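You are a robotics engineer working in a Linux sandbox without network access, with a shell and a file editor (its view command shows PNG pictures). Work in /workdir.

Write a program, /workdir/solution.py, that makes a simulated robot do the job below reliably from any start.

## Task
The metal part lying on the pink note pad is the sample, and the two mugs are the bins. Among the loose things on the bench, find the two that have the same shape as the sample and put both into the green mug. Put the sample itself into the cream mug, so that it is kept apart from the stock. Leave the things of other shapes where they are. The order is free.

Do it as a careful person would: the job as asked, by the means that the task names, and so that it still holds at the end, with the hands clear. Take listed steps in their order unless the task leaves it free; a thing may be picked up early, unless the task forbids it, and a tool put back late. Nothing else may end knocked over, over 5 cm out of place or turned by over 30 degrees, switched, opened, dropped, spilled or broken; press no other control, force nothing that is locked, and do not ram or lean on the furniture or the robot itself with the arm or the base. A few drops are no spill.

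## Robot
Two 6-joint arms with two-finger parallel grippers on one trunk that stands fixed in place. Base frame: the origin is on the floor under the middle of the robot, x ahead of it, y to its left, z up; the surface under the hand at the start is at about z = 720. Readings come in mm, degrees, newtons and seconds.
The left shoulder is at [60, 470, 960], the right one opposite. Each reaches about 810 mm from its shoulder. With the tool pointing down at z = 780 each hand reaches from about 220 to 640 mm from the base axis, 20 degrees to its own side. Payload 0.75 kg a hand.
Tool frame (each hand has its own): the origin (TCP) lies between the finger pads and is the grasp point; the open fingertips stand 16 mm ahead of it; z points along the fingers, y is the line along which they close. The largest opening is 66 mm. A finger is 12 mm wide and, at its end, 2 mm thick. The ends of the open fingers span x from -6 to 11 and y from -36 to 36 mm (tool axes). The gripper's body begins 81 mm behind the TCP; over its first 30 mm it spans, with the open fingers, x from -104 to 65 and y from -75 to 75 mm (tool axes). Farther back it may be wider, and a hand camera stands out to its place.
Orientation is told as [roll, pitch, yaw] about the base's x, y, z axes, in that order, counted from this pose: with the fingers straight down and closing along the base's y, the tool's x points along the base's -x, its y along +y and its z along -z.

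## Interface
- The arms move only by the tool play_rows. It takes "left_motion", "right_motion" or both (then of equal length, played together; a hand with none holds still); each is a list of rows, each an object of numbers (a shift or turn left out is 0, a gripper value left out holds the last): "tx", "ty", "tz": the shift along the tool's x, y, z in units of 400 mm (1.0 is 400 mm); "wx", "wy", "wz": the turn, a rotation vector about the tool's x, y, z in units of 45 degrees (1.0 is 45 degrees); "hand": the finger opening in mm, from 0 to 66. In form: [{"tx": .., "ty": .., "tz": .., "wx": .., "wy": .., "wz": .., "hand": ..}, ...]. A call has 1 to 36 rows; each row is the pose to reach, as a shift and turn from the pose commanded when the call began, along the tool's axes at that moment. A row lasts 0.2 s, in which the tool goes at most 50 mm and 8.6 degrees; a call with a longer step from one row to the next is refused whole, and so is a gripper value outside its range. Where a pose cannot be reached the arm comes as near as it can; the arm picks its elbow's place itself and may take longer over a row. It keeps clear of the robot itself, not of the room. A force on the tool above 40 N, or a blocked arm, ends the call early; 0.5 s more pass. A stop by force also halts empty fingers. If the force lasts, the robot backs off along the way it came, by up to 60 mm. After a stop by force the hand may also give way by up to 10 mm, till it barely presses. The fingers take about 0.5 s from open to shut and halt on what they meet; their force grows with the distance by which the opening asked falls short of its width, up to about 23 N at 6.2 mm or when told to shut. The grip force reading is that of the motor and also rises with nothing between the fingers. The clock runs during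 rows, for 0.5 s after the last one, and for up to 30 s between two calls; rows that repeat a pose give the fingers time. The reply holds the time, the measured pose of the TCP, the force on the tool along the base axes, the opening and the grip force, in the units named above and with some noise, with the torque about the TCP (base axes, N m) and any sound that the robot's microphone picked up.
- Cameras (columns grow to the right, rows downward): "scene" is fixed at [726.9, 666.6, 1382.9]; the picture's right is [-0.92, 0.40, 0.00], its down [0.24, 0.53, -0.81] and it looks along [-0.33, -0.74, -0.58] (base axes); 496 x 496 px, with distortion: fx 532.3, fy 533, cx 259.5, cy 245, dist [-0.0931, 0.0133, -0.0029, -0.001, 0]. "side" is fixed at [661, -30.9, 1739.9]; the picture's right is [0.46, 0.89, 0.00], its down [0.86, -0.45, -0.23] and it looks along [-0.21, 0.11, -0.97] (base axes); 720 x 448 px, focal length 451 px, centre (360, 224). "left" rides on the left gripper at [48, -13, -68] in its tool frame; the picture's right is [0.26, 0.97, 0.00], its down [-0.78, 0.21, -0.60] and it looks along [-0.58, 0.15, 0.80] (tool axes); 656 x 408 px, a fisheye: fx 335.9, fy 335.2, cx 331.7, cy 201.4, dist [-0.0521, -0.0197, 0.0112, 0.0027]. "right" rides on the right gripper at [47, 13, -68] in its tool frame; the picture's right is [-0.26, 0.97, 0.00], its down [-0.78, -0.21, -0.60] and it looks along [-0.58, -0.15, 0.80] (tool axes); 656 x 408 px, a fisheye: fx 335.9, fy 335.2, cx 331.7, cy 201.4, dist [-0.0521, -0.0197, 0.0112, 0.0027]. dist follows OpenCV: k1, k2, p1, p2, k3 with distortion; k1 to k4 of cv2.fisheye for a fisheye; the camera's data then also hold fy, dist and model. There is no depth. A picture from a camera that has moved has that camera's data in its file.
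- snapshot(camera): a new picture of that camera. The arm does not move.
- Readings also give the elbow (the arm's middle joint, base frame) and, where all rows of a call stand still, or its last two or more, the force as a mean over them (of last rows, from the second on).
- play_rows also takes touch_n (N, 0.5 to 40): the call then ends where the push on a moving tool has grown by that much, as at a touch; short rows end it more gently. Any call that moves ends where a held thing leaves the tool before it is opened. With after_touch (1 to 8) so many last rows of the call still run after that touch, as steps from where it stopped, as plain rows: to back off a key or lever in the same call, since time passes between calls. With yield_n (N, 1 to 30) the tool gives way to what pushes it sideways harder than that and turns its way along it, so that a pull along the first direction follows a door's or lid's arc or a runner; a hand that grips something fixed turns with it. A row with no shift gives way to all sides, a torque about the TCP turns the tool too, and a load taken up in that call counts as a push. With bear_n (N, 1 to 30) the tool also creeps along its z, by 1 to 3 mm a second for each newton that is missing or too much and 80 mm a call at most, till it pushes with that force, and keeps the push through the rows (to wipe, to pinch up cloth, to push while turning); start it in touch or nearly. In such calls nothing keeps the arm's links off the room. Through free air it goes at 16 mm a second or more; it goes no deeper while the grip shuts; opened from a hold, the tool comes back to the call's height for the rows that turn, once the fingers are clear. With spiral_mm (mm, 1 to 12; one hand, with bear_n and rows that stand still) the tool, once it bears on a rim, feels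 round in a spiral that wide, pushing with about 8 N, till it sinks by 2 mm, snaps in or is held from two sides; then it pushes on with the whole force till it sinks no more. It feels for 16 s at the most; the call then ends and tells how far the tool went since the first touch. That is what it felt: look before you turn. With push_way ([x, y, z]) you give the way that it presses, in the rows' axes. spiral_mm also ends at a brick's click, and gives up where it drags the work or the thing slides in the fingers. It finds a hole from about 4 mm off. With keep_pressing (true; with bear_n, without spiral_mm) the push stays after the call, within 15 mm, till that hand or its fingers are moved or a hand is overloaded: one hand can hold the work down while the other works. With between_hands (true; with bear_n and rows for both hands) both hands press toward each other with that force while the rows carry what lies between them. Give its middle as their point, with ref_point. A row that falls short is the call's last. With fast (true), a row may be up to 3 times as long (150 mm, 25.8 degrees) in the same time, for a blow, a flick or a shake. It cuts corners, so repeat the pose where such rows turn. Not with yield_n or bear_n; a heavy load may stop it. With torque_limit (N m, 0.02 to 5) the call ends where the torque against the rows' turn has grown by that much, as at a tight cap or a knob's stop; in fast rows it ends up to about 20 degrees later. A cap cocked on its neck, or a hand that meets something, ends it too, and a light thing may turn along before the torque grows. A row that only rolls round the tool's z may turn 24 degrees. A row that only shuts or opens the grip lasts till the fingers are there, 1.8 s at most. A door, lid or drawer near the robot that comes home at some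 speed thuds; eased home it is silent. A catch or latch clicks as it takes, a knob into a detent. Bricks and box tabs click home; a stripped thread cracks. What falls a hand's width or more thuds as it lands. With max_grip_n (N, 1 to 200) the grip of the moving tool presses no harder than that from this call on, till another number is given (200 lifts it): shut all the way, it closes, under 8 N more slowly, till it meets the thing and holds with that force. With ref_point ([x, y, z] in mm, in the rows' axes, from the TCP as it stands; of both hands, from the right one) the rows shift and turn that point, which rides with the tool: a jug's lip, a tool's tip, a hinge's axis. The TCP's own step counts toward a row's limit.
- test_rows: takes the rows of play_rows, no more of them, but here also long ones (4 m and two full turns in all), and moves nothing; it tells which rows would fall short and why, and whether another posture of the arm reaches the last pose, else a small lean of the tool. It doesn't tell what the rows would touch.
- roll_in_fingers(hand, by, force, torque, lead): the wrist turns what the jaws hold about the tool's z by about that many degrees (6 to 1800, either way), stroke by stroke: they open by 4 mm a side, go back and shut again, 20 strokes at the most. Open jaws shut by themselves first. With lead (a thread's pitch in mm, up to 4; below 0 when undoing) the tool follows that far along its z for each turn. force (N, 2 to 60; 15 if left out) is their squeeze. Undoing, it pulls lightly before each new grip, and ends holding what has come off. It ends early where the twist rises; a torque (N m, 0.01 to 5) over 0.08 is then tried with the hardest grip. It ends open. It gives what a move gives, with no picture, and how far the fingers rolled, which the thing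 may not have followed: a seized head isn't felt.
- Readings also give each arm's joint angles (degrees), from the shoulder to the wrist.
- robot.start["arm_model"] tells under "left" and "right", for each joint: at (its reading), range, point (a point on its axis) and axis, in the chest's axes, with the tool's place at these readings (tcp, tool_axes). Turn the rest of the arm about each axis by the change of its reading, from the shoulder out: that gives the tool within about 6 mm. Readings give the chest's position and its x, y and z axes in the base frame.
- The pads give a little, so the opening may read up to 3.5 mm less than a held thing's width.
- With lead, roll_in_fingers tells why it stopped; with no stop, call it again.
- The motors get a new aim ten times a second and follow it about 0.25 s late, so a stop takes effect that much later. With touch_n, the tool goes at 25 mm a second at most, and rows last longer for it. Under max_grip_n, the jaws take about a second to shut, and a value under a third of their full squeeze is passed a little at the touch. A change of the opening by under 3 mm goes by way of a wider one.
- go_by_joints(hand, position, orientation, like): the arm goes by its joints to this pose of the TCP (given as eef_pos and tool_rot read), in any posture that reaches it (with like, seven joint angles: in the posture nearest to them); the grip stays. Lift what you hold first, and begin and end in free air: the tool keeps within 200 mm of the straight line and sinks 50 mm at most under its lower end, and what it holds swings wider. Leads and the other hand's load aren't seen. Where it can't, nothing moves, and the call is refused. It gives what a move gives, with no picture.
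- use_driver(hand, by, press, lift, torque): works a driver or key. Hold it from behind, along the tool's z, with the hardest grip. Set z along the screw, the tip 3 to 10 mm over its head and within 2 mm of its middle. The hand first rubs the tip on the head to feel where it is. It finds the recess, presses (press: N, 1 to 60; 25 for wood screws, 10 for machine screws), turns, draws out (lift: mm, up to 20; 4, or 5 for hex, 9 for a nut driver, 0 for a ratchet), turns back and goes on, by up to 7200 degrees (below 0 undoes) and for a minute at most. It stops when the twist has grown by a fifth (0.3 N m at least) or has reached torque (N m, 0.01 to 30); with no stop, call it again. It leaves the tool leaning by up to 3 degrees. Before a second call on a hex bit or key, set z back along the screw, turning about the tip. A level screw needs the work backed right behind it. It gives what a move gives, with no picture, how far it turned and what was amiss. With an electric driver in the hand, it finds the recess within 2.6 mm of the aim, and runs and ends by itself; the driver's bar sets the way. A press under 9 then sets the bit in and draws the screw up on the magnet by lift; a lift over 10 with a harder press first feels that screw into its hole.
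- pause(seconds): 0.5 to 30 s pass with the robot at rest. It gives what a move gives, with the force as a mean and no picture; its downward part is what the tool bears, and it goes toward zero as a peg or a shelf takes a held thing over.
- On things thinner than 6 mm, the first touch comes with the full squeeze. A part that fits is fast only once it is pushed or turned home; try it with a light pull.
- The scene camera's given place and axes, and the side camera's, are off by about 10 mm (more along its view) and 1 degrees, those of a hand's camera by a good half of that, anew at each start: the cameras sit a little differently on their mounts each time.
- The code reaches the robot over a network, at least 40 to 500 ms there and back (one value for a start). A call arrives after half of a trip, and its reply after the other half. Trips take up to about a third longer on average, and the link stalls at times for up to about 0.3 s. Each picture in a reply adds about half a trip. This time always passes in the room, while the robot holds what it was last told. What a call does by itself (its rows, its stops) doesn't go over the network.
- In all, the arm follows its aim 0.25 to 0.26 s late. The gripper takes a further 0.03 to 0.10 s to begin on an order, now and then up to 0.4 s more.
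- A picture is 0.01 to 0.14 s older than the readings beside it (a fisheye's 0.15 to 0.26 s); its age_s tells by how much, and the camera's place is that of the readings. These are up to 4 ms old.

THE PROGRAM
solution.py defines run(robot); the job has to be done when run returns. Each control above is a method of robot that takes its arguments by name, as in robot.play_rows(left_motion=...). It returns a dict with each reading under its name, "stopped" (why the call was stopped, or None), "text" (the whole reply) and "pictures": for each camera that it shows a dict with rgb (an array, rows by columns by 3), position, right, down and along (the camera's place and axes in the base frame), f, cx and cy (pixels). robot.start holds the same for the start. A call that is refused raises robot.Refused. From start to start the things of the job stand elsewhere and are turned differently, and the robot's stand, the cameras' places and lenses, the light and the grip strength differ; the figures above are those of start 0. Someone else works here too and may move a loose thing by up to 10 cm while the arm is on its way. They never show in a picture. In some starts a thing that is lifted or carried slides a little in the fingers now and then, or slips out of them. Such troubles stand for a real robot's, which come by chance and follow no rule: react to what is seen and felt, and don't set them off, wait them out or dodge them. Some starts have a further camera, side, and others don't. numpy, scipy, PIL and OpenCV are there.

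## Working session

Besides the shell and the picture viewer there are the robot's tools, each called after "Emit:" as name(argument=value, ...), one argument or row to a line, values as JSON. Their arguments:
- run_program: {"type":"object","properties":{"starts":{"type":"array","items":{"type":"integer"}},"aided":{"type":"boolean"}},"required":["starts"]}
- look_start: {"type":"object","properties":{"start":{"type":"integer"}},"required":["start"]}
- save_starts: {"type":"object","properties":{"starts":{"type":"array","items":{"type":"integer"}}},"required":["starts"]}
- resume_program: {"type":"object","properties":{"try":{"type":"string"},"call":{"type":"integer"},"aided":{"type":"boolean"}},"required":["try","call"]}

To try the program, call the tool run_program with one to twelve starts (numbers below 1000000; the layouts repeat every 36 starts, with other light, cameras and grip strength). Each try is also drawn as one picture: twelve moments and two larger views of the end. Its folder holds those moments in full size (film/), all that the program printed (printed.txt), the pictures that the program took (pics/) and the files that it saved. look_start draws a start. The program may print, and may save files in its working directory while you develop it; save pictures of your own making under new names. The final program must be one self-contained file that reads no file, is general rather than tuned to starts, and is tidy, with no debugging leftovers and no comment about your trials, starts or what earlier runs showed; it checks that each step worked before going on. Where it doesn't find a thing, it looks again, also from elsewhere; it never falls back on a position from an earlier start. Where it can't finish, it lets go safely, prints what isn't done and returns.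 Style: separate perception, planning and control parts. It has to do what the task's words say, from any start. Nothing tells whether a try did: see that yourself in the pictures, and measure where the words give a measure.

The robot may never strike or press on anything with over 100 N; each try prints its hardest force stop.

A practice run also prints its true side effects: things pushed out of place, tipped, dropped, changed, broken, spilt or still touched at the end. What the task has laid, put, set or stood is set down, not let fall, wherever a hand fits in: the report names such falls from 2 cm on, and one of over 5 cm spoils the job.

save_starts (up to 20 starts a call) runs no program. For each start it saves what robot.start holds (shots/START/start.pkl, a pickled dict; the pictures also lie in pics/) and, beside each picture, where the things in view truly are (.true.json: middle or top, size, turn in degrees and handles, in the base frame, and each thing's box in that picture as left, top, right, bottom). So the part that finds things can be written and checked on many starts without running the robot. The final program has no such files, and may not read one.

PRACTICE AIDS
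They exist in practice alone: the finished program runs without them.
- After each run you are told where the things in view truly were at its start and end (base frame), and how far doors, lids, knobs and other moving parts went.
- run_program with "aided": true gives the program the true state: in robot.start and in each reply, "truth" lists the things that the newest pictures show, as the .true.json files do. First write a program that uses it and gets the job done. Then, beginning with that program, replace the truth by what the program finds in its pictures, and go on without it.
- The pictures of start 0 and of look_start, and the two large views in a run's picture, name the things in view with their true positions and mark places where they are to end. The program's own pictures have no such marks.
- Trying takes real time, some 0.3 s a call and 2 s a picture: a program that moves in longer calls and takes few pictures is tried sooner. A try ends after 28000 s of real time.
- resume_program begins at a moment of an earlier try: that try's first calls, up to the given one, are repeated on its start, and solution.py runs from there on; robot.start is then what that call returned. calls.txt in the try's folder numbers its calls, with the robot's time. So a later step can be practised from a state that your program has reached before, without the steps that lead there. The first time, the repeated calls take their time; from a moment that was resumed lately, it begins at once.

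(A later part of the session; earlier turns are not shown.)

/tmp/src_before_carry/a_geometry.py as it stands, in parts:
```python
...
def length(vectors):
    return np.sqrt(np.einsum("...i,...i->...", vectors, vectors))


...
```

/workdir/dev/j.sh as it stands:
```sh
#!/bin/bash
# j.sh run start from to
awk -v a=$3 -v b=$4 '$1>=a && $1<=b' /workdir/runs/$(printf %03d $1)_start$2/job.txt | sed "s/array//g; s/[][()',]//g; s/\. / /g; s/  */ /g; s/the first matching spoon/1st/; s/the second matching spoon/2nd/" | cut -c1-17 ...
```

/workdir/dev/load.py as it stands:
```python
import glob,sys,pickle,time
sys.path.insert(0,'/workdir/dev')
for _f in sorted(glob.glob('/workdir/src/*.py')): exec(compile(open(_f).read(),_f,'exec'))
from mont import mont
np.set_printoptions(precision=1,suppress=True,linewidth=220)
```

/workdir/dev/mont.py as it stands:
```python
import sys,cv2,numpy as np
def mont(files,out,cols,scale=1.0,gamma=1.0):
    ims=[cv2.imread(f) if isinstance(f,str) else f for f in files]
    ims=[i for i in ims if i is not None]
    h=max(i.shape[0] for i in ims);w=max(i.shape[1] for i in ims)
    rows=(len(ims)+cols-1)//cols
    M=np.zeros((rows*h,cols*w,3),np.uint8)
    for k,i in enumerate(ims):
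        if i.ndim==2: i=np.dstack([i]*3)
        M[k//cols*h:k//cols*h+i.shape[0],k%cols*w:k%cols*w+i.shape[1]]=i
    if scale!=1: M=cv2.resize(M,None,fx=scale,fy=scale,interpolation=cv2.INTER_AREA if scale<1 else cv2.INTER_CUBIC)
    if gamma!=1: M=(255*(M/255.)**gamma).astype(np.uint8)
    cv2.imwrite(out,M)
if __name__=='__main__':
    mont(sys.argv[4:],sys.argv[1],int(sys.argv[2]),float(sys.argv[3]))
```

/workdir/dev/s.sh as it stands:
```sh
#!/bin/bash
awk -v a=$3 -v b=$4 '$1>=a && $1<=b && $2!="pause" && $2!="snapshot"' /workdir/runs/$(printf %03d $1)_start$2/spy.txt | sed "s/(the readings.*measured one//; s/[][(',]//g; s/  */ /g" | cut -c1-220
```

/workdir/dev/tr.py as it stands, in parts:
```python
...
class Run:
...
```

View /workdir/runs/025_start137/film.png

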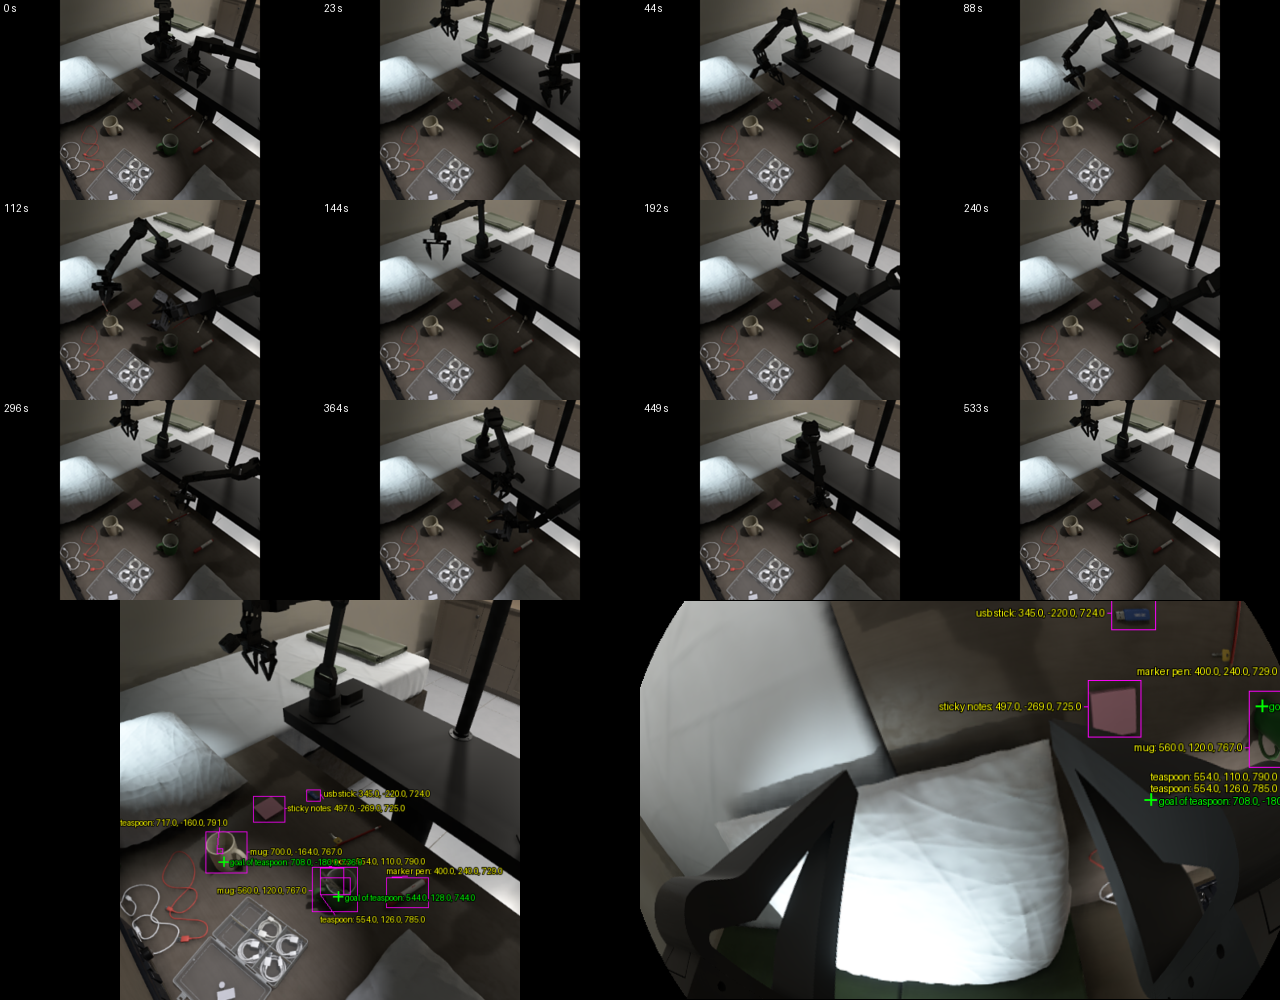

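```bash
cd /workdir/dev && ./j.sh 25 137 100 260; ./s.sh 25 137 108 232
```

```text
103 find_mugs 24-26 cream 705 -188 812 114
103 standing_spoons 24-26 713 -170 789 y-118 p-67 70 69 62 -30 -8.
103 find_spoons 24-26 
103 plan 1st 2.3 l d47 z0.0 t10 r-0 
111 find_spoons 27-28 287 139 726 y-164 p10.39
115 spoon_below 29-29 287 139 726 y-164 p1 51 14 11 -2 -1.
119 land -1.7 0.4 -0.2 719.8 -1.7 4.6 6.3
121 PRINT Setback: the left fingers stand 0.0 mm apart which is no spoons handle.
122 PRINT While recovering: the left arm stopped: stopped in row 1 left hand: the held thing left the tool; the commanded pose is now the measured one.
124 release -0.8 1.7 -1.6
126 plan 1st 4.0 l d47 z0.0 t15 r-0 F
132 find_spoons 30-31 300 143 726 y-163 p00.56
132 plan 1st 4.0 l d47 z0.0 t15 r-0 F
139 spoon_below 32-32 300 142 726 y-163 p1 76 57 60 0 1.
143 land -0.5 -0.4 1.4 721.4 -7.1 6.6 4.7
146 PRINT Setback: the left arm stopped: stopped left hand: the held thing left the tool; the commanded pose is now the measured one.
148 release 0.9 -0.6 1.4
149 plan 1st 13.6 l d65 z0.0 t-15 r-0 via 380 140 0
155 find_spoons 33-34 459 172 726 y-162 p10.55
155 plan 1st 13.0 l d65 z0.0 t-15 r-0 via 380 140 0
161 spoon_below 35-35 458 173 726 y-161 p1 63 37 -37 -4 3.
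165 land 1.2 -0.6 1.7 721.7 -8.4 7.9 0.5
177 land 1 -0.4 1.9 721.9 3.6 -3.8 2.3
178 release 4.1 -3.3 -1.3
180 plan 1st 2.3 l d47 z0.0 t10 r-0 
186 find_spoons 36-37 381 138 726 y-3 p00.53
190 spoon_below 38-38 381 138 726 y-3 p0 75 13 31 -20 1.
194 land 2.6 -2.3 0.3 720.4 3.2 -2.7 1.0
198 PRINT Setback: the left arm stopped: stopped left hand: the held thing left the tool; the commanded pose is now the measured one.
200 release 4.2 -2.5 -6.1
201 plan 1st 8.3 l d47 z1.1 t25 r-6 F
208 find_spoons 39-40 357 15 730 y30 p00.40
208 plan 1st 4.0 l d47 z0.0 t15 r-0 F
208 plan 1st 4.0 l d47 z0.0 t15 r-0 F
215 find_spoons 41-42 357 11 728 y26 p-00.40
219 spoon_below 43-43 358 11 728 y26 p0 46 17 58 0 4.
223 land 1.1 -4.9 1.9 722.8 -7.9 15.6 1.4
224 PRINT Setback: the left fingers stand 1.6 mm apart which is no spoons handle.
225 release 3.6 -7.3 -0.9
227 plan 1st 4.5 l d40 z0.0 t10 r-0 
235 find_spoons 44-45 336 -109 728 y-106 p-10.55 355 13 725 y45 p-20.44
235 plan 1st 4.9 l d40 z0.0 t5 r-0 
241 spoon_below 46-46 353 12 725 y46 p-2 70 2 39 -3 -3.
245 land 1.2 -1 0.2 720.2 3.2 -5.1 1.2
250 bring_over 3.8 bend 1 tip -2 10 6 pitch 69
254 mug_has_moved 47-47 green False 0 -1 0 0.66
257 measure_hold 47-48 d40 z1.5 t7 r-10 d40 z0.2 t6 r-2 0.51 72 63 35 18 20 1 -27 5
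258 bring_over 2.2 bend 1 tip -5 9 6 pitch 69
109 go_by_joints left 150.6 262.9 100.6 862.3 -5.7 15.1 0.7 66.1 t 288 141 727 -163 0) m 560 120 767 -26 0) t 339 -106 727 -108 0) t 717 -160 791 -117 69) m 700 -164 767 116 0)
112 play_rows left 154.4 263.4 100.2 862.4 -6.1 16.0 -0.4 34.0 t 288 141 727 -163 0) m 560 120 767 -26 0) t 339 -106 727 -108 0) t 717 -160 791 -117 69) m 700 -164 767 116 0)
113 go_by_joints left 155.9 318.9 152.1 786.0 10.0 -11.3 -6.2 34.0 t 288 141 727 -163 0) m 560 120 767 -26 0) t 339 -106 727 -108 0) t 717 -160 791 -117 69) m 700 -164 767 116 0)
116 play_rows left 158.1 318.7 152.9 785.6 0.5 0.0 -6.7 22.0 t 288 141 727 -163 0) m 560 120 767 -26 0) t 339 -106 727 -108 0) t 717 -160 791 -117 69) m 700 -164 767 116 0)
117 play_rows left 159.7 313.7 151.9 748.5 1.8 0.6 5.3 22.0 t 288 141 727 -163 0) m 560 120 767 -26 0) t 339 -106 727 -108 0) t 717 -160 791 -117 69) m 700 -164 767 116 0)
118 play_rows left 161.7 312.5 151.1 738.0 -8.0 11.3 16.7 20.5 t 288 141 727 -163 0) m 560 120 767 -26 0) t 339 -106 727 -108 0) t 717 -160 791 -117 69) m 700 -164 767 116 0)
119 play_rows left 162.5 312.5 151.2 738.0 -1.7 4.6 6.3 20.9 t 288 141 727 -163 0) m 560 120 767 -26 0) t 339 -106 727 -108 0) t 717 -160 791 -117 69) m 700 -164 767 116 0)
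120 play_rows left 163.9 313.1 149.8 738.0 3.0 -1.8 3.6 6.1 t 288 141 727 -164 0) m 560 120 767 -26 0) t 339 -106 727 -108 0) t 717 -160 791 -117 69) m 700 -164 767 116 0)
121 play_rows left 165.7 311.2 149.1 792.5 -0.5 0.1 -9.2 0.0 t 301 146 727 -162 2) m 560 120 767 -26 0) t 339 -106 727 -108 0) t 717 -160 791 -117 69) m 700 -164 767 116 0)
122 play_rows left 166.4 stopped in row 1 left hand): the held thing left the tool; the commanded pose is now the measured one 311.3 149.0 793.6 0.8 -0.7 1.1 0.0 t 301 145 727 -162 0) m 560 120 767 -26 0) t 339 -106 727 
123 play_rows left 167.4 314.1 145.9 807.4 2.4 -2.2 -7.9 0.0 t 301 145 727 -162 0) m 560 120 767 -26 0) t 339 -106 727 -108 0) t 717 -160 791 -117 69) m 700 -164 767 116 0)
124 play_rows left 169.8 314.3 146.1 807.6 -0.8 1.7 -1.6 22.0 t 301 145 727 -162 0) m 560 120 767 -26 0) t 339 -106 727 -108 0) t 717 -160 791 -117 69) m 700 -164 767 116 0)
125 play_rows left 171.2 319.8 145.4 863.4 -0.3 -0.6 -8.2 22.0 t 301 145 727 -162 0) m 560 120 767 -26 0) t 339 -106 727 -108 0) t 717 -160 791 -117 69) m 700 -164 767 116 0)
126 play_rows left 173.0 319.9 145.4 863.6 -1.6 1.8 -1.5 66.1 t 301 145 727 -162 0) m 560 120 767 -26 0) t 339 -106 727 -108 0) t 717 -160 791 -117 69) m 700 -164 767 116 0)
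127 go_by_joints left 175.1 355.0 135.1 866.3 -13.7 10.2 0.3 66.1 t 301 145 727 -162 0) m 560 120 767 -26 0) t 339 -106 727 -108 0) t 717 -160 791 -117 69) m 700 -164 767 116 0)
130 go_by_joints left 177.8 355.5 203.8 850.7 11.6 -5.1 -6.1 66.1 t 301 145 727 -162 0) m 560 120 767 -26 0) t 339 -106 727 -108 0) t 717 -160 791 -117 69) m 700 -164 767 116 0)
133 play_rows left 181.5 355.2 204.6 850.7 9.4 -3.3 -6.2 34.0 t 301 145 727 -162 0) m 560 120 767 -26 0) t 339 -106 727 -108 0) t 717 -160 791 -117 69) m 700 -164 767 116 0)
134 go_by_joints left 183.2 345.4 190.8 833.8 -9.3 5.8 3.1 34.0 t 301 145 727 -162 0) m 560 120 767 -26 0) t 339 -106 727 -108 0) t 717 -160 791 -117 69) m 700 -164 767 116 0)
135 go_by_joints left 184.9 338.3 179.7 816.7 -10.4 7.3 2.9 34.0 t 301 145 727 -162 0) m 560 120 767 -26 0) t 339 -106 727 -108 0) t 717 -160 791 -117 69) m 700 -164 767 116 0)
136 go_by_joints left 186.6 334.5 168.3 801.6 -9.6 7.1 3.6 34.0 t 301 145 727 -162 0) m 560 120 767 -26 0) t 339 -106 727 -108 0) t 717 -160 791 -117 69) m 700 -164 767 116 0)
137 go_by_joints left 188.3 332.9 156.8 786.3 -8.8 7.1 3.3 34.0 t 301 145 727 -162 0) m 560 120 767 -26 0) t 339 -106 727 -108 0) t 717 -160 791 -117 69) m 700 -164 767 116 0)
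140 play_rows left 190.6 333.2 156.4 786.1 -1.2 2.8 3.4 22.0 t 301 145 727 -162 0) m 560 120 767 -26 0) t 339 -106 727 -108 0) t 717 -160 791 -117 69) m 700 -164 767 116 0)
141 play_rows left 192.2 326.1 154.1 747.9 1.1 0.5 6.0 22.0 t 301 145 727 -162 0) m 560 120 767 -26 0) t 339 -106 727 -108 0) t 717 -160 791 -117 69) m 700 -164 767 116 0)
142 play_rows left 194.2 326.2 153.2 740.1 -16.1 13.9 16.3 20.9 t 301 145 727 -162 0) m 560 120 767 -26 0) t 339 -106 727 -108 0) t 717 -160 791 -117 69) m 700 -164 767 116 0)
143 play_rows left 194.9 326.1 153.4 740.2 -7.1 6.6 4.7 21.1 t 301 145 727 -162 0) m 560 120 767 -26 0) t 339 -106 727 -108 0) t 717 -160 791 -117 69) m 700 -164 767 116 0)
144 play_rows left 196.1 326.5 152.9 740.3 -5.4 6.0 3.0 6.5 t 302 145 727 -163 3) m 560 120 767 -26 0) t 339 -106 727 -108 0) t 717 -160 791 -117 69) m 700 -164 767 116 0)
145 play_rows left 197.9 326.8 153.2 794.7 0.7 -0.3 -8.9 6.5 t 302 145 782 -163 3) m 560 120 767 -26 0) t 339 -106 727 -108 0) t 717 -160 791 -117 69) m 700 -164 767 116 0)
146 go_by_joints left 200.7 stopped left hand): the held thing left the tool; the commanded pose is now the measured one 481.7 182.7 907.3 2.6 -3.3 0.3 0.0 t 460 178 727 -161 13) m 560 120 767 -26 0) t 339 -106 727 -108 
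147 play_rows left 201.7 481.7 180.4 922.0 0.9 -0.1 -8.4 0.0 t 460 178 727 -161 13) m 560 120 767 -26 0) t 339 -106 727 -108 0) t 717 -160 791 -117 69) m 700 -164 767 116 0)
148 play_rows left 203.7 481.7 180.3 922.2 0.9 -0.6 1.4 22.0 t 460 178 727 -161 13) m 560 120 767 -26 0) t 339 -106 727 -108 0) t 717 -160 791 -117 69) m 700 -164 767 116 0)
149 play_rows left 204.9 481.0 180.8 922.1 -7.8 7.5 -3.0 66.1 t 460 178 727 -161 13) m 560 120 767 -26 0) t 339 -106 727 -108 0) t 717 -160 791 -117 69) m 700 -164 767 116 0)
150 go_by_joints left 206.5 447.4 193.9 867.9 10.9 -10.9 -4.9 66.1 t 460 178 727 -161 13) m 560 120 767 -26 0) t 339 -106 727 -108 0) t 717 -160 791 -117 69) m 700 -164 767 116 0)
153 go_by_joints left 209.2 351.6 98.1 860.9 -4.0 12.5 1.9 66.1 t 460 178 727 -161 13) m 560 120 767 -26 0) t 339 -106 727 -108 0) t 717 -160 791 -117 69) m 700 -164 767 116 0)
156 play_rows left 213.8 351.9 97.1 861.3 -1.5 4.0 2.8 34.0 t 460 178 727 -161 13) m 560 120 767 -26 0) t 339 -106 727 -108 0) t 717 -160 791 -117 69) m 700 -164 767 116 0)
157 go_by_joints left 215.5 386.2 128.9 827.4 -5.1 7.8 4.4 34.0 t 460 178 727 -161 13) m 560 120 767 -26 0) t 339 -106 727 -108 0) t 717 -160 791 -117 69) m 700 -164 767 116 0)
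158 go_by_joints left 217.2 418.6 156.0 801.6 -6.7 7.1 4.0 34.0 t 460 178 727 -161 13) m 560 120 767 -26 0) t 339 -106 727 -108 0) t 717 -160 791 -117 69) m 700 -164 767 116 0)
159 go_by_joints left 218.8 456.0 178.5 784.4 -5.4 4.4 3.4 34.0 t 460 178 727 -161 13) m 560 120 767 -26 0) t 339 -106 727 -108 0) t 717 -160 791 -117 69) m 700 -164 767 116 0)
162 play_rows left 221.0 456.3 178.4 784.2 -9.3 7.1 4.7 22.0 t 460 178 727 -161 13) m 560 120 767 -26 0) t 339 -106 727 -108 0) t 717 -160 791 -117 69) m 700 -164 767 116 0)
163 play_rows left 222.6 461.1 182.9 746.2 -9.9 8.0 5.8 22.0 t 460 178 727 -161 13) m 560 120 767 -26 0) t 339 -106 727 -108 0) t 717 -160 791 -117 69) m 700 -164 767 116 0)
164 play_rows left 224.6 461.9 183.0 737.6 -16.0 12.8 15.4 22.0 t 460 178 727 -161 13) m 560 120 767 -26 0) t 339 -106 727 -108 0) t 717 -160 791 -117 69) m 700 -164 767 116 0)
165 play_rows left 225.4 462.4 182.1 738.4 -8.4 7.9 0.5 22.0 t 460 178 727 -161 13) m 560 120 767 -26 0) t 339 -106 727 -108 0) t 717 -160 791 -117 69) m 700 -164 767 116 0)
166 play_rows left 226.8 462.7 181.6 738.8 -6.1 6.8 0.6 4.9 t 460 177 728 -162 13) m 560 120 767 -26 0) t 339 -106 727 -108 0) t 717 -160 791 -117 69) m 700 -164 767 116 0)
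167 play_rows left 227.8 461.0 182.4 747.0 7.3 -5.2 -9.5 4.7 t 459 178 736 -161 14) m 560 120 767 -26 0) t 339 -106 727 -108 0) t 717 -160 791 -117 69) m 700 -164 767 116 0)
168 play_rows left 229.2 476.8 194.0 760.1 -2.0 0.8 -8.7 4.7 t 475 190 749 -162 13) m 560 120 767 -26 0) t 339 -106 727 -108 0) t 717 -160 791 -117 69) m 700 -164 767 116 0)
169 play_rows left 230.6 476.9 195.0 791.7 11.9 -10.7 -9.0 4.7 t 475 191 781 -162 13) m 560 120 767 -26 0) t 339 -106 727 -108 0) t 717 -160 791 -117 69) m 700 -164 767 116 0)
170 go_by_joints left 232.0 428.3 144.9 791.6 10.3 -11.6 -7.9 4.7 t 426 141 780 -162 13) m 560 120 767 -26 0) t 339 -106 727 -108 0) t 717 -160 791 -117 69) m 700 -164 767 116 0)
171 go_by_joints left 233.8 416.1 152.2 809.3 -2.7 3.3 -6.2 4.7 t 414 153 798 136 25) m 560 120 767 -26 0) t 339 -106 727 -108 0) t 717 -160 791 -117 69) m 700 -164 767 116 0)
172 go_by_joints left 235.5 400.0 150.6 835.1 -5.6 4.9 -3.3 4.7 t 401 153 823 66 18) m 560 120 767 -26 0) t 339 -106 727 -108 0) t 717 -160 791 -117 69) m 700 -164 767 116 0)
173 go_by_joints left 237.2 379.8 145.8 854.0 -13.3 10.5 -0.2 4.7 t 380 143 840 -2 16) m 560 120 767 -26 0) t 339 -106 727 -108 0) t 717 -160 791 -117 69) m 700 -164 767 116 0)
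174 go_by_joints left 238.1 379.3 145.7 794.8 2.8 -1.5 3.9 4.7 t 380 143 781 -2 17) m 560 120 767 -26 0) t 339 -106 727 -108 0) t 717 -160 791 -117 69) m 700 -164 767 116 0)
175 play_rows left 239.9 378.6 146.9 747.7 -10.5 8.6 5.5 4.7 t 379 145 734 -2 16) m 560 120 767 -26 0) t 339 -106 727 -108 0) t 717 -160 791 -117 69) m 700 -164 767 116 0)
176 play_rows left 241.9 380.8 144.6 740.9 -9.7 8.8 14.3 4.7 t 381 143 727 -2 17) m 560 120 767 -26 0) t 339 -106 727 -108 0) t 717 -160 791 -117 69) m 700 -164 767 116 0)
177 play_rows left 242.7 381.0 144.4 740.9 3.6 -3.8 2.3 4.7 t 381 142 727 -2 17) m 560 120 767 -26 0) t 339 -106 727 -108 0) t 717 -160 791 -117 69) m 700 -164 767 116 0)
178 play_rows left 244.9 381.0 144.4 740.9 4.1 -3.3 -1.3 21.8 t 381 142 727 -2 13) m 560 120 767 -26 0) t 339 -106 727 -108 0) t 717 -160 791 -117 69) m 700 -164 767 116 0)
179 play_rows left 246.2 386.4 144.0 785.8 -1.3 -0.7 -8.1 21.8 t 381 142 727 -2 13) m 560 120 767 -26 0) t 339 -106 727 -108 0) t 717 -160 791 -117 69) m 700 -164 767 116 0)
180 play_rows left 247.4 387.3 144.4 787.0 0.5 -1.6 -8.4 65.9 t 381 142 727 -2 13) m 560 120 767 -26 0) t 339 -106 727 -108 0) t 717 -160 791 -117 69) m 700 -164 767 116 0)
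181 go_by_joints left 248.9 385.6 76.3 857.1 -13.5 18.5 0.4 65.9 t 381 142 727 -2 13) m 560 120 767 -26 0) t 339 -106 727 -108 0) t 717 -160 791 -117 69) m 700 -164 767 116 0)
184 go_by_joints left 251.8 438.6 195.0 852.4 15.7 -6.8 -4.0 65.9 t 381 142 727 -2 13) m 560 120 767 -26 0) t 339 -106 727 -108 0) t 717 -160 791 -117 69) m 700 -164 767 116 0)
187 play_rows left 255.0 438.4 195.5 852.6 14.5 -6.1 -4.3 33.8 t 381 142 727 -2 13) m 560 120 767 -26 0) t 339 -106 727 -108 0) t 717 -160 791 -117 69) m 700 -164 767 116 0)
188 go_by_joints left 256.7 352.2 147.3 784.5 9.6 -10.8 -5.8 33.8 t 381 142 727 -2 13) m 560 120 767 -26 0) t 339 -106 727 -108 0) t 717 -160 791 -117 69) m 700 -164 767 116 0)
191 play_rows left 258.7 352.0 147.2 784.5 9.5 -11.2 -6.6 22.0 t 381 142 727 -2 13) m 560 120 767 -26 0) t 339 -106 727 -108 0) t 717 -160 791 -117 69) m 700 -164 767 116 0)
192 play_rows left 260.3 356.9 146.1 747.2 -6.6 7.1 5.4 22.0 t 381 142 727 -2 13) m 560 120 767 -26 0) t 339 -106 727 -108 0) t 717 -160 791 -117 69) m 700 -164 767 116 0)
193 play_rows left 262.3 359.0 145.1 736.6 -7.3 8.4 10.7 22.1 t 381 142 727 -2 13) m 560 120 767 -26 0) t 339 -106 727 -108 0) t 717 -160 791 -117 69) m 700 -164 767 116 0)
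194 play_rows left 263.1 360.0 144.6 737.0 3.2 -2.7 1.0 22.0 t 381 142 727 -2 13) m 560 120 767 -26 0) t 339 -106 727 -108 0) t 717 -160 791 -117 69) m 700 -164 767 116 0)
195 play_rows left 264.6 360.5 144.7 736.9 -1.1 1.6 1.9 5.8 t 381 139 727 -3 7) m 560 120 767 -26 0) t 339 -106 727 -108 0) t 717 -160 791 -117 69) m 700 -164 767 116 0)
196 play_rows left 266.4 358.8 145.3 791.3 -0.9 0.5 -10.0 5.8 t 380 140 782 -3 7) m 560 120 767 -26 0) t 339 -106 727 -108 0) t 717 -160 791 -117 69) m 700 -164 767 116 0)
197 go_by_joints left 268.7 425.0 99.2 911.5 13.3 -9.5 -3.5 0.0 t 359 16 727 30 18) m 560 120 767 -26 0) t 339 -106 727 -108 0) t 717 -160 791 -117 69) m 700 -164 767 116 0)
198 go_by_joints left 269.5 stopped left hand): the held thing left the tool; the commanded pose is now the measured one 426.4 99.0 912.7 2.8 -1.0 0.8 0.0 t 359 16 727 30 18) m 560 120 767 -26 0) t 339 -106 727 -108 0) t
199 play_rows left 270.4 428.5 97.0 930.9 -0.1 -0.2 -9.0 0.0 t 359 16 727 30 18) m 560 120 767 -26 0) t 339 -106 727 -108 0) t 717 -160 791 -117 69) m 700 -164 767 116 0)
200 play_rows left 272.2 429.0 97.3 932.0 4.2 -2.5 -6.1 22.0 t 359 16 727 30 18) m 560 120 767 -26 0) t 339 -106 727 -108 0) t 717 -160 791 -117 69) m 700 -164 767 116 0)
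201 play_rows left 273.9 428.8 97.0 933.9 -1.6 0.3 -7.6 66.1 t 359 16 727 30 18) m 560 120 767 -26 0) t 339 -106 727 -108 0) t 717 -160 791 -117 69) m 700 -164 767 116 0)
202 go_by_joints left 276.2 411.5 112.8 871.4 -8.4 13.1 -0.5 66.1 t 359 16 727 30 18) m 560 120 767 -26 0) t 339 -106 727 -108 0) t 717 -160 791 -117 69) m 700 -164 767 116 0)
205 go_by_joints left 279.0 385.8 91.9 858.6 -7.8 15.4 1.2 66.1 t 359 16 727 30 18) m 560 120 767 -26 0) t 339 -106 727 -108 0) t 717 -160 791 -117 69) m 700 -164 767 116 0)
206 go_by_joints left 280.6 357.6 73.8 848.6 -7.6 16.5 1.0 66.1 t 359 16 727 30 18) m 560 120 767 -26 0) t 339 -106 727 -108 0) t 717 -160 791 -117 69) m 700 -164 767 116 0)
209 go_by_joints left 285.6 357.3 43.8 851.4 -10.6 15.7 1.0 66.1 t 359 16 727 30 18) m 560 120 767 -26 0) t 339 -106 727 -108 0) t 717 -160 791 -117 69) m 700 -164 767 116 0)
210 go_by_joints left 286.9 367.5 3.8 877.6 -14.5 16.6 -0.8 66.1 t 359 16 727 30 18) m 560 120 767 -26 0) t 339 -106 727 -108 0) t 717 -160 791 -117 69) m 700 -164 767 116 0)
213 go_by_joints left 289.8 440.7 119.3 889.7 16.5 -7.3 -6.0 66.1 t 359 16 727 30 18) m 560 120 767 -26 0) t 339 -106 727 -108 0) t 717 -160 791 -117 69) m 700 -164 767 116 0)
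216 play_rows left 293.4 440.8 119.7 890.4 14.3 -6.4 -4.6 34.0 t 359 16 727 30 18) m 560 120 767 -26 0) t 339 -106 727 -108 0) t 717 -160 791 -117 69) m 700 -164 767 116 0)
217 go_by_joints left 295.6 330.2 3.7 784.1 -7.7 16.9 4.3 34.0 t 359 16 727 30 18) m 560 120 767 -26 0) t 339 -106 727 -108 0) t 717 -160 791 -117 69) m 700 -164 767 116 0)
220 play_rows left 297.8 331.1 1.9 785.1 -3.5 5.1 3.6 22.0 t 359 16 727 30 18) m 560 120 767 -26 0) t 339 -106 727 -108 0) t 717 -160 791 -117 69) m 700 -164 767 116 0)
221 play_rows left 299.3 336.6 10.0 745.8 -8.0 16.0 5.1 22.0 t 359 16 727 30 18) m 560 120 767 -26 0) t 339 -106 727 -108 0) t 717 -160 791 -117 69) m 700 -164 767 116 0)
222 play_rows left 301.1 339.3 3.7 738.5 -6.7 10.3 10.1 22.0 t 358 14 727 32 18) m 560 120 767 -26 0) t 339 -106 727 -108 0) t 717 -160 791 -117 69) m 700 -164 767 116 0)
223 play_rows left 301.9 339.9 2.3 739.8 -7.9 15.6 1.4 22.0 t 358 14 727 32 18) m 560 120 767 -26 0) t 339 -106 727 -108 0) t 717 -160 791 -117 69) m 700 -164 767 116 0)
224 play_rows left 303.1 340.0 2.2 739.7 3.4 -7.0 0.5 1.6 t 359 12 732 37 91) m 560 120 767 -26 0) t 339 -106 727 -108 0) t 717 -160 791 -117 69) m 700 -164 767 116 0)
225 play_rows left 305.1 339.9 2.4 739.6 3.6 -7.3 -0.9 22.0 t 355 16 727 48 18) m 560 120 767 -26 0) t 339 -106 727 -108 0) t 717 -160 791 -117 69) m 700 -164 767 116 0)
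226 play_rows left 306.5 332.6 -0.3 784.7 -0.2 0.6 -8.6 22.0 t 355 16 727 48 18) m 560 120 767 -26 0) t 339 -106 727 -108 0) t 717 -160 791 -117 69) m 700 -164 767 116 0)
227 play_rows left 308.1 332.6 -0.6 785.7 2.6 -6.0 0.4 66.1 t 355 16 727 48 18) m 560 120 767 -26 0) t 339 -106 727 -108 0) t 717 -160 791 -117 69) m 700 -164 767 116 0)
228 go_by_joints left 309.9 337.7 39.4 819.1 11.0 -17.7 -4.2 66.1 t 355 16 727 48 18) m 560 120 767 -26 0) t 339 -106 727 -108 0) t 717 -160 791 -117 69) m 700 -164 767 116 0)
229 go_by_joints left 311.3 341.3 81.2 858.3 10.0 -13.6 -3.7 66.1 t 355 16 727 48 18) m 560 120 767 -26 0) t 339 -106 727 -108 0) t 717 -160 791 -117 69) m 700 -164 767 116 0)
232 go_by_joints left 313.9 317.1 43.2 856.3 -7.8 14.3 -0.4 66.1 t 355 16 727 48 18) m 560 120 767 -26 0) t 339 -106 727 -108 0) t 717 -160 791 -117 69) m 700 -164 767 116 0)
```

```bash
cd /workdir/dev && python - <<'E'
from tr import *
R=Run('25_137')
for i,l in enumerate(R.L):
    print(i,l['n'],l['tag'],[(t['name'][:3],[int(x) for x in t['centre']],t.get('yaw')) for t in l['truth'] or [] if t['name'] in('pencil','teaspoon') and t['centre'][1]>-60 and t['centre'][0]<520])
E
```

```text
0 4 survey [('tea', [288, 141, 727], -163.0)]
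1 7 survey [('tea', [288, 141, 727], -163.0), ('pen', [360, 50, 724], -5.0)]
2 10 survey [('tea', [288, 141, 727], -163.0), ('pen', [360, 50, 724], -5.0)]
3 13 survey [('tea', [288, 141, 727], -163.0)]
4 16 survey [('tea', [288, 141, 727], -163.0), ('pen', [360, 50, 724], -5.0)]
5 19 survey [('tea', [288, 141, 727], -163.0), ('pen', [360, 50, 724], -5.0)]
6 23 survey [('tea', [288, 141, 727], -163.0), ('pen', [360, 50, 724], -5.0)]
7 26 survey [('tea', [288, 141, 727], -163.0), ('pen', [360, 50, 724], -5.0)]
8 29 survey [('tea', [288, 141, 727], -163.0), ('pen', [360, 50, 724], -5.0)]
9 34 survey [('tea', [288, 141, 727], -163.0)]
10 37 survey [('tea', [288, 141, 727], -163.0), ('pen', [360, 50, 724], -5.0)]
11 40 survey [('tea', [288, 141, 727], -163.0), ('pen', [360, 50, 724], -5.0)]
12 43 survey [('tea', [288, 141, 727], -163.0), ('pen', [360, 50, 724], -5.0)]
13 46 survey [('tea', [288, 141, 727], -163.0), ('pen', [360, 50, 724], -5.0)]
14 49 survey [('tea', [288, 141, 727], -163.0), ('pen', [360, 50, 724], -5.0)]
15 53 survey [('tea', [288, 141, 727], -163.0), ('pen', [360, 50, 724], -5.0)]
16 56 survey [('tea', [288, 141, 727], -163.0), ('pen', [360, 50, 724], -5.0)]
17 59 survey [('tea', [288, 141, 727], -163.0), ('pen', [360, 50, 724], -5.0)]
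18 62 examine [('tea', [288, 141, 727], -163.0), ('pen', [360, 50, 724], -5.0)]
19 65 examine [('tea', [288, 141, 727], -163.0), ('pen', [360, 50, 724], -5.0)]
20 69 reach_for [('tea', [288, 141, 727], -163.0), ('pen', [360, 50, 724], -5.0)]
21 80 line_up [('tea', [288, 141, 727], -163.0)]
22 83 line_up [('tea', [288, 141, 727], -163.0)]
23 87 has_entered [('tea', [288, 141, 727], -163.0)]
24 96 inspect_mug [('tea', [288, 141, 727], -163.0)]
25 99 inspect_mug [('tea', [288, 141, 727], -163.0), ('pen', [360, 50, 724], -5.0)]
26 103 inspect_mug [('tea', [288, 141, 727], -163.0)]
27 108 examine [('tea', [288, 141, 727], -163.0), ('pen', [360, 50, 724], -5.0)]
28 111 examine [('tea', [288, 141, 727], -163.0), ('pen', [360, 50, 724], -5.0)]
29 115 reach_for [('tea', [288, 141, 727], -163.0), ('pen', [360, 50, 724], -5.0)]
30 129 examine [('tea', [301, 145, 727], -162.0), ('pen', [360, 50, 724], -5.0)]
31 132 examine [('tea', [301, 145, 727], -162.0), ('pen', [360, 50, 724], -5.0)]
32 139 reach_for [('tea', [301, 145, 727], -162.0), ('pen', [360, 50, 724], -5.0)]
33 152 examine [('tea', [460, 178, 727], -161.0), ('pen', [360, 50, 724], -5.0)]
34 155 examine [('tea', [460, 178, 727], -161.0), ('pen', [360, 50, 724], -5.0)]
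35 161 reach_for [('tea', [460, 178, 727], -161.0), ('pen', [360, 50, 724], -5.0)]
36 183 examine [('tea', [381, 142, 727], -2.0), ('pen', [360, 50, 724], -5.0)]
37 186 examine [('tea', [381, 142, 727], -2.0), ('pen', [360, 50, 724], -5.0)]
38 190 reach_for [('tea', [381, 142, 727], -2.0), ('pen', [360, 50, 724], -5.0)]
39 204 examine [('tea', [359, 16, 727], 30.0), ('pen', [358, 12, 724], -13.0)]
40 208 examine [('tea', [359, 16, 727], 30.0), ('pen', [358, 12, 724], -13.0)]
41 212 examine [('tea', [359, 16, 727], 30.0), ('pen', [358, 12, 724], -13.0)]
42 215 examine [('tea', [359, 16, 727], 30.0), ('pen', [358, 12, 724], -13.0)]
43 219 reach_for [('tea', [359, 16, 727], 30.0), ('pen', [358, 12, 724], -13.0)]
44 231 examine [('tea', [355, 16, 727], 48.0), ('pen', [359, 14, 724], -15.0)]
45 235 examine [('tea', [355, 16, 727], 48.0), ('pen', [359, 14, 724], -15.0)]
46 241 reach_for [('tea', [355, 16, 727], 48.0), ('pen', [359, 14, 724], -15.0)]
47 254 line_up [('pen', [359, 14, 724], -15.0)]
48 257 line_up [('pen', [359, 14, 724], -15.0)]
49 261 has_entered [('pen', [359, 14, 724], -15.0)]
50 271 inspect_mug [('pen', [359, 14, 724], -15.0)]
51 274 inspect_mug [('pen', [359, 14, 724], -15.0)]
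52 277 inspect_mug [('pen', [359, 14, 724], -15.0)]
53 280 examine [('pen', [359, 14, 724], -15.0)]
54 284 examine [('pen', [359, 14, 724], -15.0)]
55 287 inspect_mug [('pen', [359, 14, 724], -15.0)]
56 290 inspect_mug [('pen', [359, 14, 724], -15.0)]
57 293 inspect_mug [('pen', [359, 14, 724], -15.0)]
58 300 reach_for [('pen', [359, 14, 724], -15.0)]
59 306 examine [('pen', [359, 14, 724], -15.0)]
60 309 examine [('pen', [359, 14, 724], -15.0)]
61 314 examine [('pen', [359, 14, 724], -15.0)]
62 317 examine [('pen', [359, 14, 724], -15.0)]
63 322 reach_for [('pen', [359, 14, 724], -15.0)]
64 339 examine [('pen', [359, 14, 724], -15.0)]
65 343 examine [('pen', [359, 14, 724], -15.0)]
66 347 reach_for [('pen', [359, 14, 724], -15.0)]
67 361 line_up [('pen', [359, 14, 724], -15.0)]
68 364 line_up [('pen', [359, 14, 724], -15.0)]
69 368 has_entered [('pen', [359, 14, 724], -15.0)]
70 380 inspect_mug []
71 384 inspect_mug [('pen', [359, 14, 724], -15.0)]
72 388 inspect_mug [('pen', [359, 14, 724], -15.0)]
```

```bash
cd /workdir/dev && cat tr.py; ls ../runs | wc -l; ls ../runs/025_start137; for d in ../runs/*; do if [ -f $d/data.pkl ] && [ -f $d/job.txt ]; then b=$(basename $d); r=$(echo $b | sed 's/^0*//; s/_start/_/'); echo $r; fi; done > allruns.txt; wc -l allruns.txt; timeout 550 python - <<'E'
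import pickle,glob,os,numpy as np
from load import *
import load,sys
for d in sorted(glob.glob('../runs/*')):
    if not os.path.exists(d+'/job.txt') or not os.path.exists(d+'/data.pkl'): continue
    try: D=pickle.load(open(d+'/data.pkl','rb'))
    except Exception as e: print(d,'ERR',str(e)[:50]);continue
    last={}
    for i,l in enumerate(D['log']):
        for t in l['truth'] or []:
            if t['name'] in('teaspoon','mug') or not t.get('centre'): continue
            o=last.setdefault(t['name'],t)
            if length(np.array(o['centre'])-t['centre'])>(12 if 'sticky' in t['name'] else 2) or abs(((o.get('yaw') or 0)-(t.get('yaw') or 0)+180)%360-180)>6: print(d[8:],i,l['n'],t['name'],o['centre'],o.get('yaw'),'->',t['centre'],t.get('yaw'),{k:v for k,v in t.items() if k not in('name','centre','yaw','box','size')});last[t['name']]=t
E
```

```text
from load import *
def from_truth(T):
    mugs=[Mug(np.array(t['centre'][:2]+[815.])-19*turn('z',t['yaw'])[:3,0],t['yaw'],'') for t in T if t['name']=='mug']
    mugs.sort(key=lambda m:-m.rim[1])
    sp=[shift(*t['centre'][:2],730 if t['centre'][2]>732 else 720)@turn('z',t['yaw'])@shift(-70) for t in T if t['name']=='teaspoon' and t['centre'][2]<750]
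    sp.sort(key=lambda p:(p[2,3],-p[1,3]))
    return mugs,sp
def free_truth(T,skip):
    T=[t for t in T if t.get('centre') and t['centre'][2]>700 and length(np.array(t['centre'][:2])-place(skip@shift(70))[:2])>5]
    def f(P):
        g=np.full(P.shape[:-1],100.)
        for t in T:
            s=np.array(t.get('size') or [60,60,10])[:2]/2;o=((P-t['centre'])@turn('z',t.get('yaw') or 0)[:3,:3])[...,:2]
            g=np.minimum(g,length(np.maximum(abs(o)-s,0)))
        return g
    return f
def hd(h):
    z=h[:3,2];return 'd%.0f z%.1f t%.0f r%.0f %s'%(*place(h@FINGERTIP)[::2],np.degrees(np.arcsin(z[0])),np.degrees(np.arctan2(z[1],-z[2])),'F' if h[0,0]<0 else '')
def desc(t):
    if t.hold is None: return 'NONE'
    return 'DRAG '*t.dragged+'%.1f %s %s'%(t.cost,t.side[0],hd(t.hold))+('' if t.spot is None else ' via %d %d %d'%(*place(t.spot@shift(70))[:2],turn_vector(t.spot)[2]))
def load_run(r):
    d=pickle.load(open(f'/workdir/runs/{r}/data.pkl','rb'));M={s:ArmModel(d['start'],s) for s in SIDES}
    for s in SIDES: M[s].mount,M[s].errors=d['cal'][s]
    V=[View(l['pic'],M[l['side']],l['joints'],l['width']) for l in d['log']]
    return d,M,V,d['log']
def gam(rgb,g=.6): return (255*(np.clip(rgb,0,255)[...,::-1]/255)**g).astype(np.uint8).copy()

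def draw(v,items,im=None):
    im=gam(v.rgb) if im is None else im
    for P,c in items:
        for u in v.project(P): cv2.circle(im,tuple((u*16).astype(int).tolist()),14,c,-1,cv2.LINE_AA,4)
    return im
def cut(im,u,r=110,s=2):
    return cv2.resize(cv2.getRectSubPix(im,(2*r,2*r),tuple(map(float,np.round(u)))),None,fx=s,fy=s,interpolation=cv2.INTER_CUBIC)

class Run:
    def __init__(s,r):
        r=r if 'start' in r else '%03d_start%s'%(int(r.split('_')[0]),r.split('_')[1])
        s.dir=f'/workdir/runs/{r}/';s.d=pickle.load(open(s.dir+'data.pkl','rb'));s.M={k:ArmModel(s.d['start'],k) for k in SIDES};s.L=s.d['log'];s.calls=s.d['calls']
        for k in SIDES: s.M[k].mount,s.M[k].errors=s.d['cal'][k]
    def view(s,i):
        l=s.L[i];return View(dict(l['pic'],rgb=cv2.imdecode(l['png'],1)),s.M[l['side']],l['joints'],l['width'])
    def views(s,I): return [s.view(i) for i in I]
95
calls.txt
data.pkl
film
film.png
job.txt
pics
printed.txt
solution.py
spy.txt
75 allruns.txt
010_start9 24 103 sticky notes [395.0, -170.0, 725.0] -90.0 -> [407.0, -168.0, 725.0] -92.0 {'tilt': 0, 'foot_top_z': [720.0, 730.0]}
014_start19 24 101 sticky notes [395.0, -170.0, 725.0] -90.0 -> [408.0, -168.0, 725.0] -91.0 {'tilt': 0, 'foot_top_z': [720.0, 730.0]}
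014_start24 24 101 sticky notes [445.0, -220.0, 725.0] -90.0 -> [461.0, -216.0, 725.0] -93.0 {'tilt': 0, 'foot_top_z': [720.0, 730.0]}
014_start27 42 193 pencil [260.0, 200.0, 724.0] -5.0 -> [261.0, 207.0, 724.0] -8.0 {'tilt': 162, 'foot_top_z': [719.0, 729.0]}
015_start11 30 128 sticky notes [445.0, -220.0, 725.0] -90.0 -> [462.0, -217.0, 725.0] -92.0 {'tilt': 0, 'foot_top_z': [720.0, 730.0]}
024_start131 24 103 sticky notes [395.0, -120.0, 725.0] -90.0 -> [410.0, -115.0, 725.0] -93.0 {'tilt': 0, 'foot_top_z': [720.0, 730.0]}
024_start133 34 145 pencil [260.0, 150.0, 724.0] -5.0 -> [258.0, 128.0, 724.0] -6.0 {'tilt': 54, 'foot_top_z': [718.0, 729.0]}
024_start133 47 202 pencil [258.0, 128.0, 724.0] -6.0 -> [259.0, 132.0, 724.0] -7.0 {'tilt': 36, 'foot_top_z': [718.0, 729.0]}
025_start133 25 108 sticky notes [395.0, -170.0, 725.0] -90.0 -> [411.0, -165.0, 725.0] -92.0 {'tilt': 0, 'foot_top_z': [720.0, 730.0]}
025_start137 39 204 pencil [360.0, 50.0, 724.0] -5.0 -> [358.0, 12.0, 724.0] -13.0 {'tilt': 72, 'foot_top_z': [719.0, 729.0]}
025_start137 44 231 pencil [358.0, 12.0, 724.0] -13.0 -> [359.0, 14.0, 724.0] -15.0 {'tilt': 72, 'foot_top_z': [719.0, 729.0]}
025_start139 24 104 sticky notes [445.0, -120.0, 725.0] -90.0 -> [464.0, -115.0, 725.0] -92.0 {'tilt': 0, 'foot_top_z': [720.0, 730.0]}
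```

```bash
cd /workdir/dev && cat t_carry.py; echo ------; cat t_carry2.py; echo -----; cat spy.py; cat ed.py; cat load.py
```

```text
from tr import *
import load,re
from spy import hold as mk
def cases(r):
    R=Run(r);S=[c for c in R.calls if c[0]=='find_spoons' and len(c[1])>10 and c[1][0]<20][-1];V=R.views(S[1]);mugs={m.colour:m for m in S[2][0]};B=BenchMap(past_mugs(V,mugs.values()),S[3]);out=[]
    pen=[t for l in R.L for t in l['truth'] or [] if t['name']=='pencil'][0];P=transform(shift(*pen['centre'])@turn('z',pen['yaw']),np.linspace([-88,0,0],[88,0,0],30))
    for k,c in enumerate(R.calls):
        if c[0]=='standing_spoons': mugs[c[2][0].colour].spoons=c[3][:1]
        if c[0]=='spoon_below' and c[3] is not None:
            l=R.L[c[1][0]];M=R.M[l['side']];tool=shift(z=-20)@M.true_pose(l['joints'])@shift(z=28);h=inverse(c[3])@tool
            out.append((r,l['n'],M,B,copy.deepcopy(mugs),'green' if mugs['cream'].spoons else 'cream',tool,h,P,c[3]))
    return out
def ev(case):
    r,n,M,B,mugs,col,tool,h,P,sp=case;room=Room(B,mugs.values());j=M.joints_for(lift_off(room,sp)[-1]@tool)
    I=load.plan_insertion(M,room,mugs[col],h,j)
    if not np.isfinite(I.cost): return None
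    t=time.time();route=load.plan_route(M,room,j,M.joints_for(OVER_MUG@I.tool,I.bend),6,h);t=time.time()-t
    if route is None: return None
    S=transform(M.true_pose(postures_along([j]+route,14))@inverse(h),SPOON_SPHERES[::2,:3]);d=length((S[:,:,None]-P)[...,:2]).min((1,2));return S,d,len(route),t
if __name__=='__main__':
    import os
    if not os.path.exists('carry.pkl'):
        C=sum([cases(d[14:]) for d in sorted(glob.glob('/workdir/runs/02[124]_*'))+['/workdir/runs/014_start27']],[])
        for c in C: c[3].sheet.points=None
        pickle.dump(C,open('carry.pkl','wb'))
    C=pickle.load(open('carry.pkl','rb'));E=[(c,e) for c in C for e in [ev(c)] if e];E.sort(key=lambda x:x[1][1].min()-min(x[1][1][0],60))
    print(len(C),len(E),'stops',np.mean([e[2] for c,e in E]),'t',max(e[3] for c,e in E));print([(c[0][9:],c[1],int(e[1][0]),int(e[1].min())) for c,e in E[:14]]);ims=[]
    for c,e in E[:4]:
        B=c[3];im=cv2.cvtColor(np.clip(B.clearance*4,0,255).astype(np.uint8),8)
        for s in e[0]: u=B.sheet.cells(s).astype(int);cv2.line(im,u[0].tolist(),u[-1].tolist(),(0,0,255));cv2.circle(im,u[-1].tolist(),2,(255,0,0))
        for u in B.sheet.cells(c[8]).astype(int): cv2.circle(im,u.tolist(),1,(0,255,0))
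        ims.append(im[200:500,:300])
    cv2.imwrite('m1.png',np.hstack(ims))
------
from t_carry import *
C=pickle.load(open('carry.pkl','rb'));out=[];T=[];N=[];Ls=[]
def risk(c,route,j):
    r,n,M,B,mugs,col,tool,h,P,sp=c;S=M.true_pose(postures_along([j]+route,20))@inverse(h);bowl=place(S@SPOON_BOWL);H=bowl[:,2:]-720;back=-unit(S[:,:3,0]*[1,1,0])
    pts=np.linspace(bowl-20*back,bowl+back*(116+.8*H*np.clip(-S[:,2,:1]/.35,0,1)),15,axis=1);ds=length(np.diff(middle(S),axis=0));d=B.roller_clearance_at(pts).min(-1)
    w=ds*(np.cumsum(ds)<300);return np.exp(-d/(12+.15*H[:,0]))[1:]@w/300,np.exp(-d/(12+.15*H[:,0]))[1:]@ds/300,ds.sum()
for c in C:
    r,n,M,B,mugs,col,tool,h,P,sp=c
    if col=='cream' and n%3: continue
    room=Room(B,mugs.values());j=M.joints_for(lift_off(room,sp)[-1]@tool);I=plan_insertion(M,room,mugs[col],h,j)
    if not np.isfinite(I.cost): continue
    t=time.time();route=plan_route(M,room,j,M.joints_for(OVER_MUG@I.tool,I.bend),6,h);T.append(time.time()-t)
    if route is None: print('none');continue
    out.append(risk(c,route,j));N.append(len(route))
    if r[9:] in('133','27') and n in(131,179): print(r,np.round(np.array(out[-1])*[100,100,1]))
print(len(out),np.mean(out,0)*[100,100,1],'stops %.1f t %.1f %.1f'%(np.mean(N),np.mean(T),max(T)))
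-----
from tr import *
class Spy:
    def __init__(s,r): s.r=r;s.start=r.start;s.Refused=r.Refused;s.truth=r.start.get('truth');s.log=open('spy.txt','w');s.n=0
    def __getattr__(s,n):
        def f(**k):
            o=getattr(s.r,n)(**k);s.n+=1
            if 'truth' in o: s.truth=o['truth']
            if n=='snapshot': s.pic=o['pictures'][k['camera']]
            else: s.last=o
            sd=k.get('hand',k.get('camera',list(k)[0])).split('_')[0]
            print(s.n,n,sd,o.get('time_s'),o['stopped'] or '',*[o.get(sd+x,'') for x in('_eef_pos','_force','_gripper_width')],*[(t['name'][0],*map(int,t['centre']),int(t['yaw']),t['tilt']) for t in o.get('truth',[]) if t['name'] in('mug','teaspoon')],file=s.log,flush=True)
            return o
        return f
def hold(d,t,r=0,f=0): return shift(x=d)@turn('x',r)@turn('y',-t)@turn('x',180)@turn('z',f)@inverse(FINGERTIP)
def sub(f,a,b):
    f='/workdir/src/'+f;s=open(f).read();assert s.count(a)==1,(f,a,s.count(a));open(f,'w').write(s.replace(a,b))
def span(f,a,b,new):
    f='/workdir/src/'+f;s=open(f).read();i=s.index(a);j=s.index(b,i) if b else len(s);open(f,'w').write(s[:i]+new+s[j:])
A,B,C,D,E,F='a_geometry.py b_calib.py c_things.py d_plan.py e_control.py f_job.py'.split()
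import glob,sys,pickle,time
sys.path.insert(0,'/workdir/dev')
for _f in sorted(glob.glob('/workdir/src/*.py')): exec(compile(open(_f).read(),_f,'exec'))
from mont import mont
np.set_printoptions(precision=1,suppress=True,linewidth=220)
```

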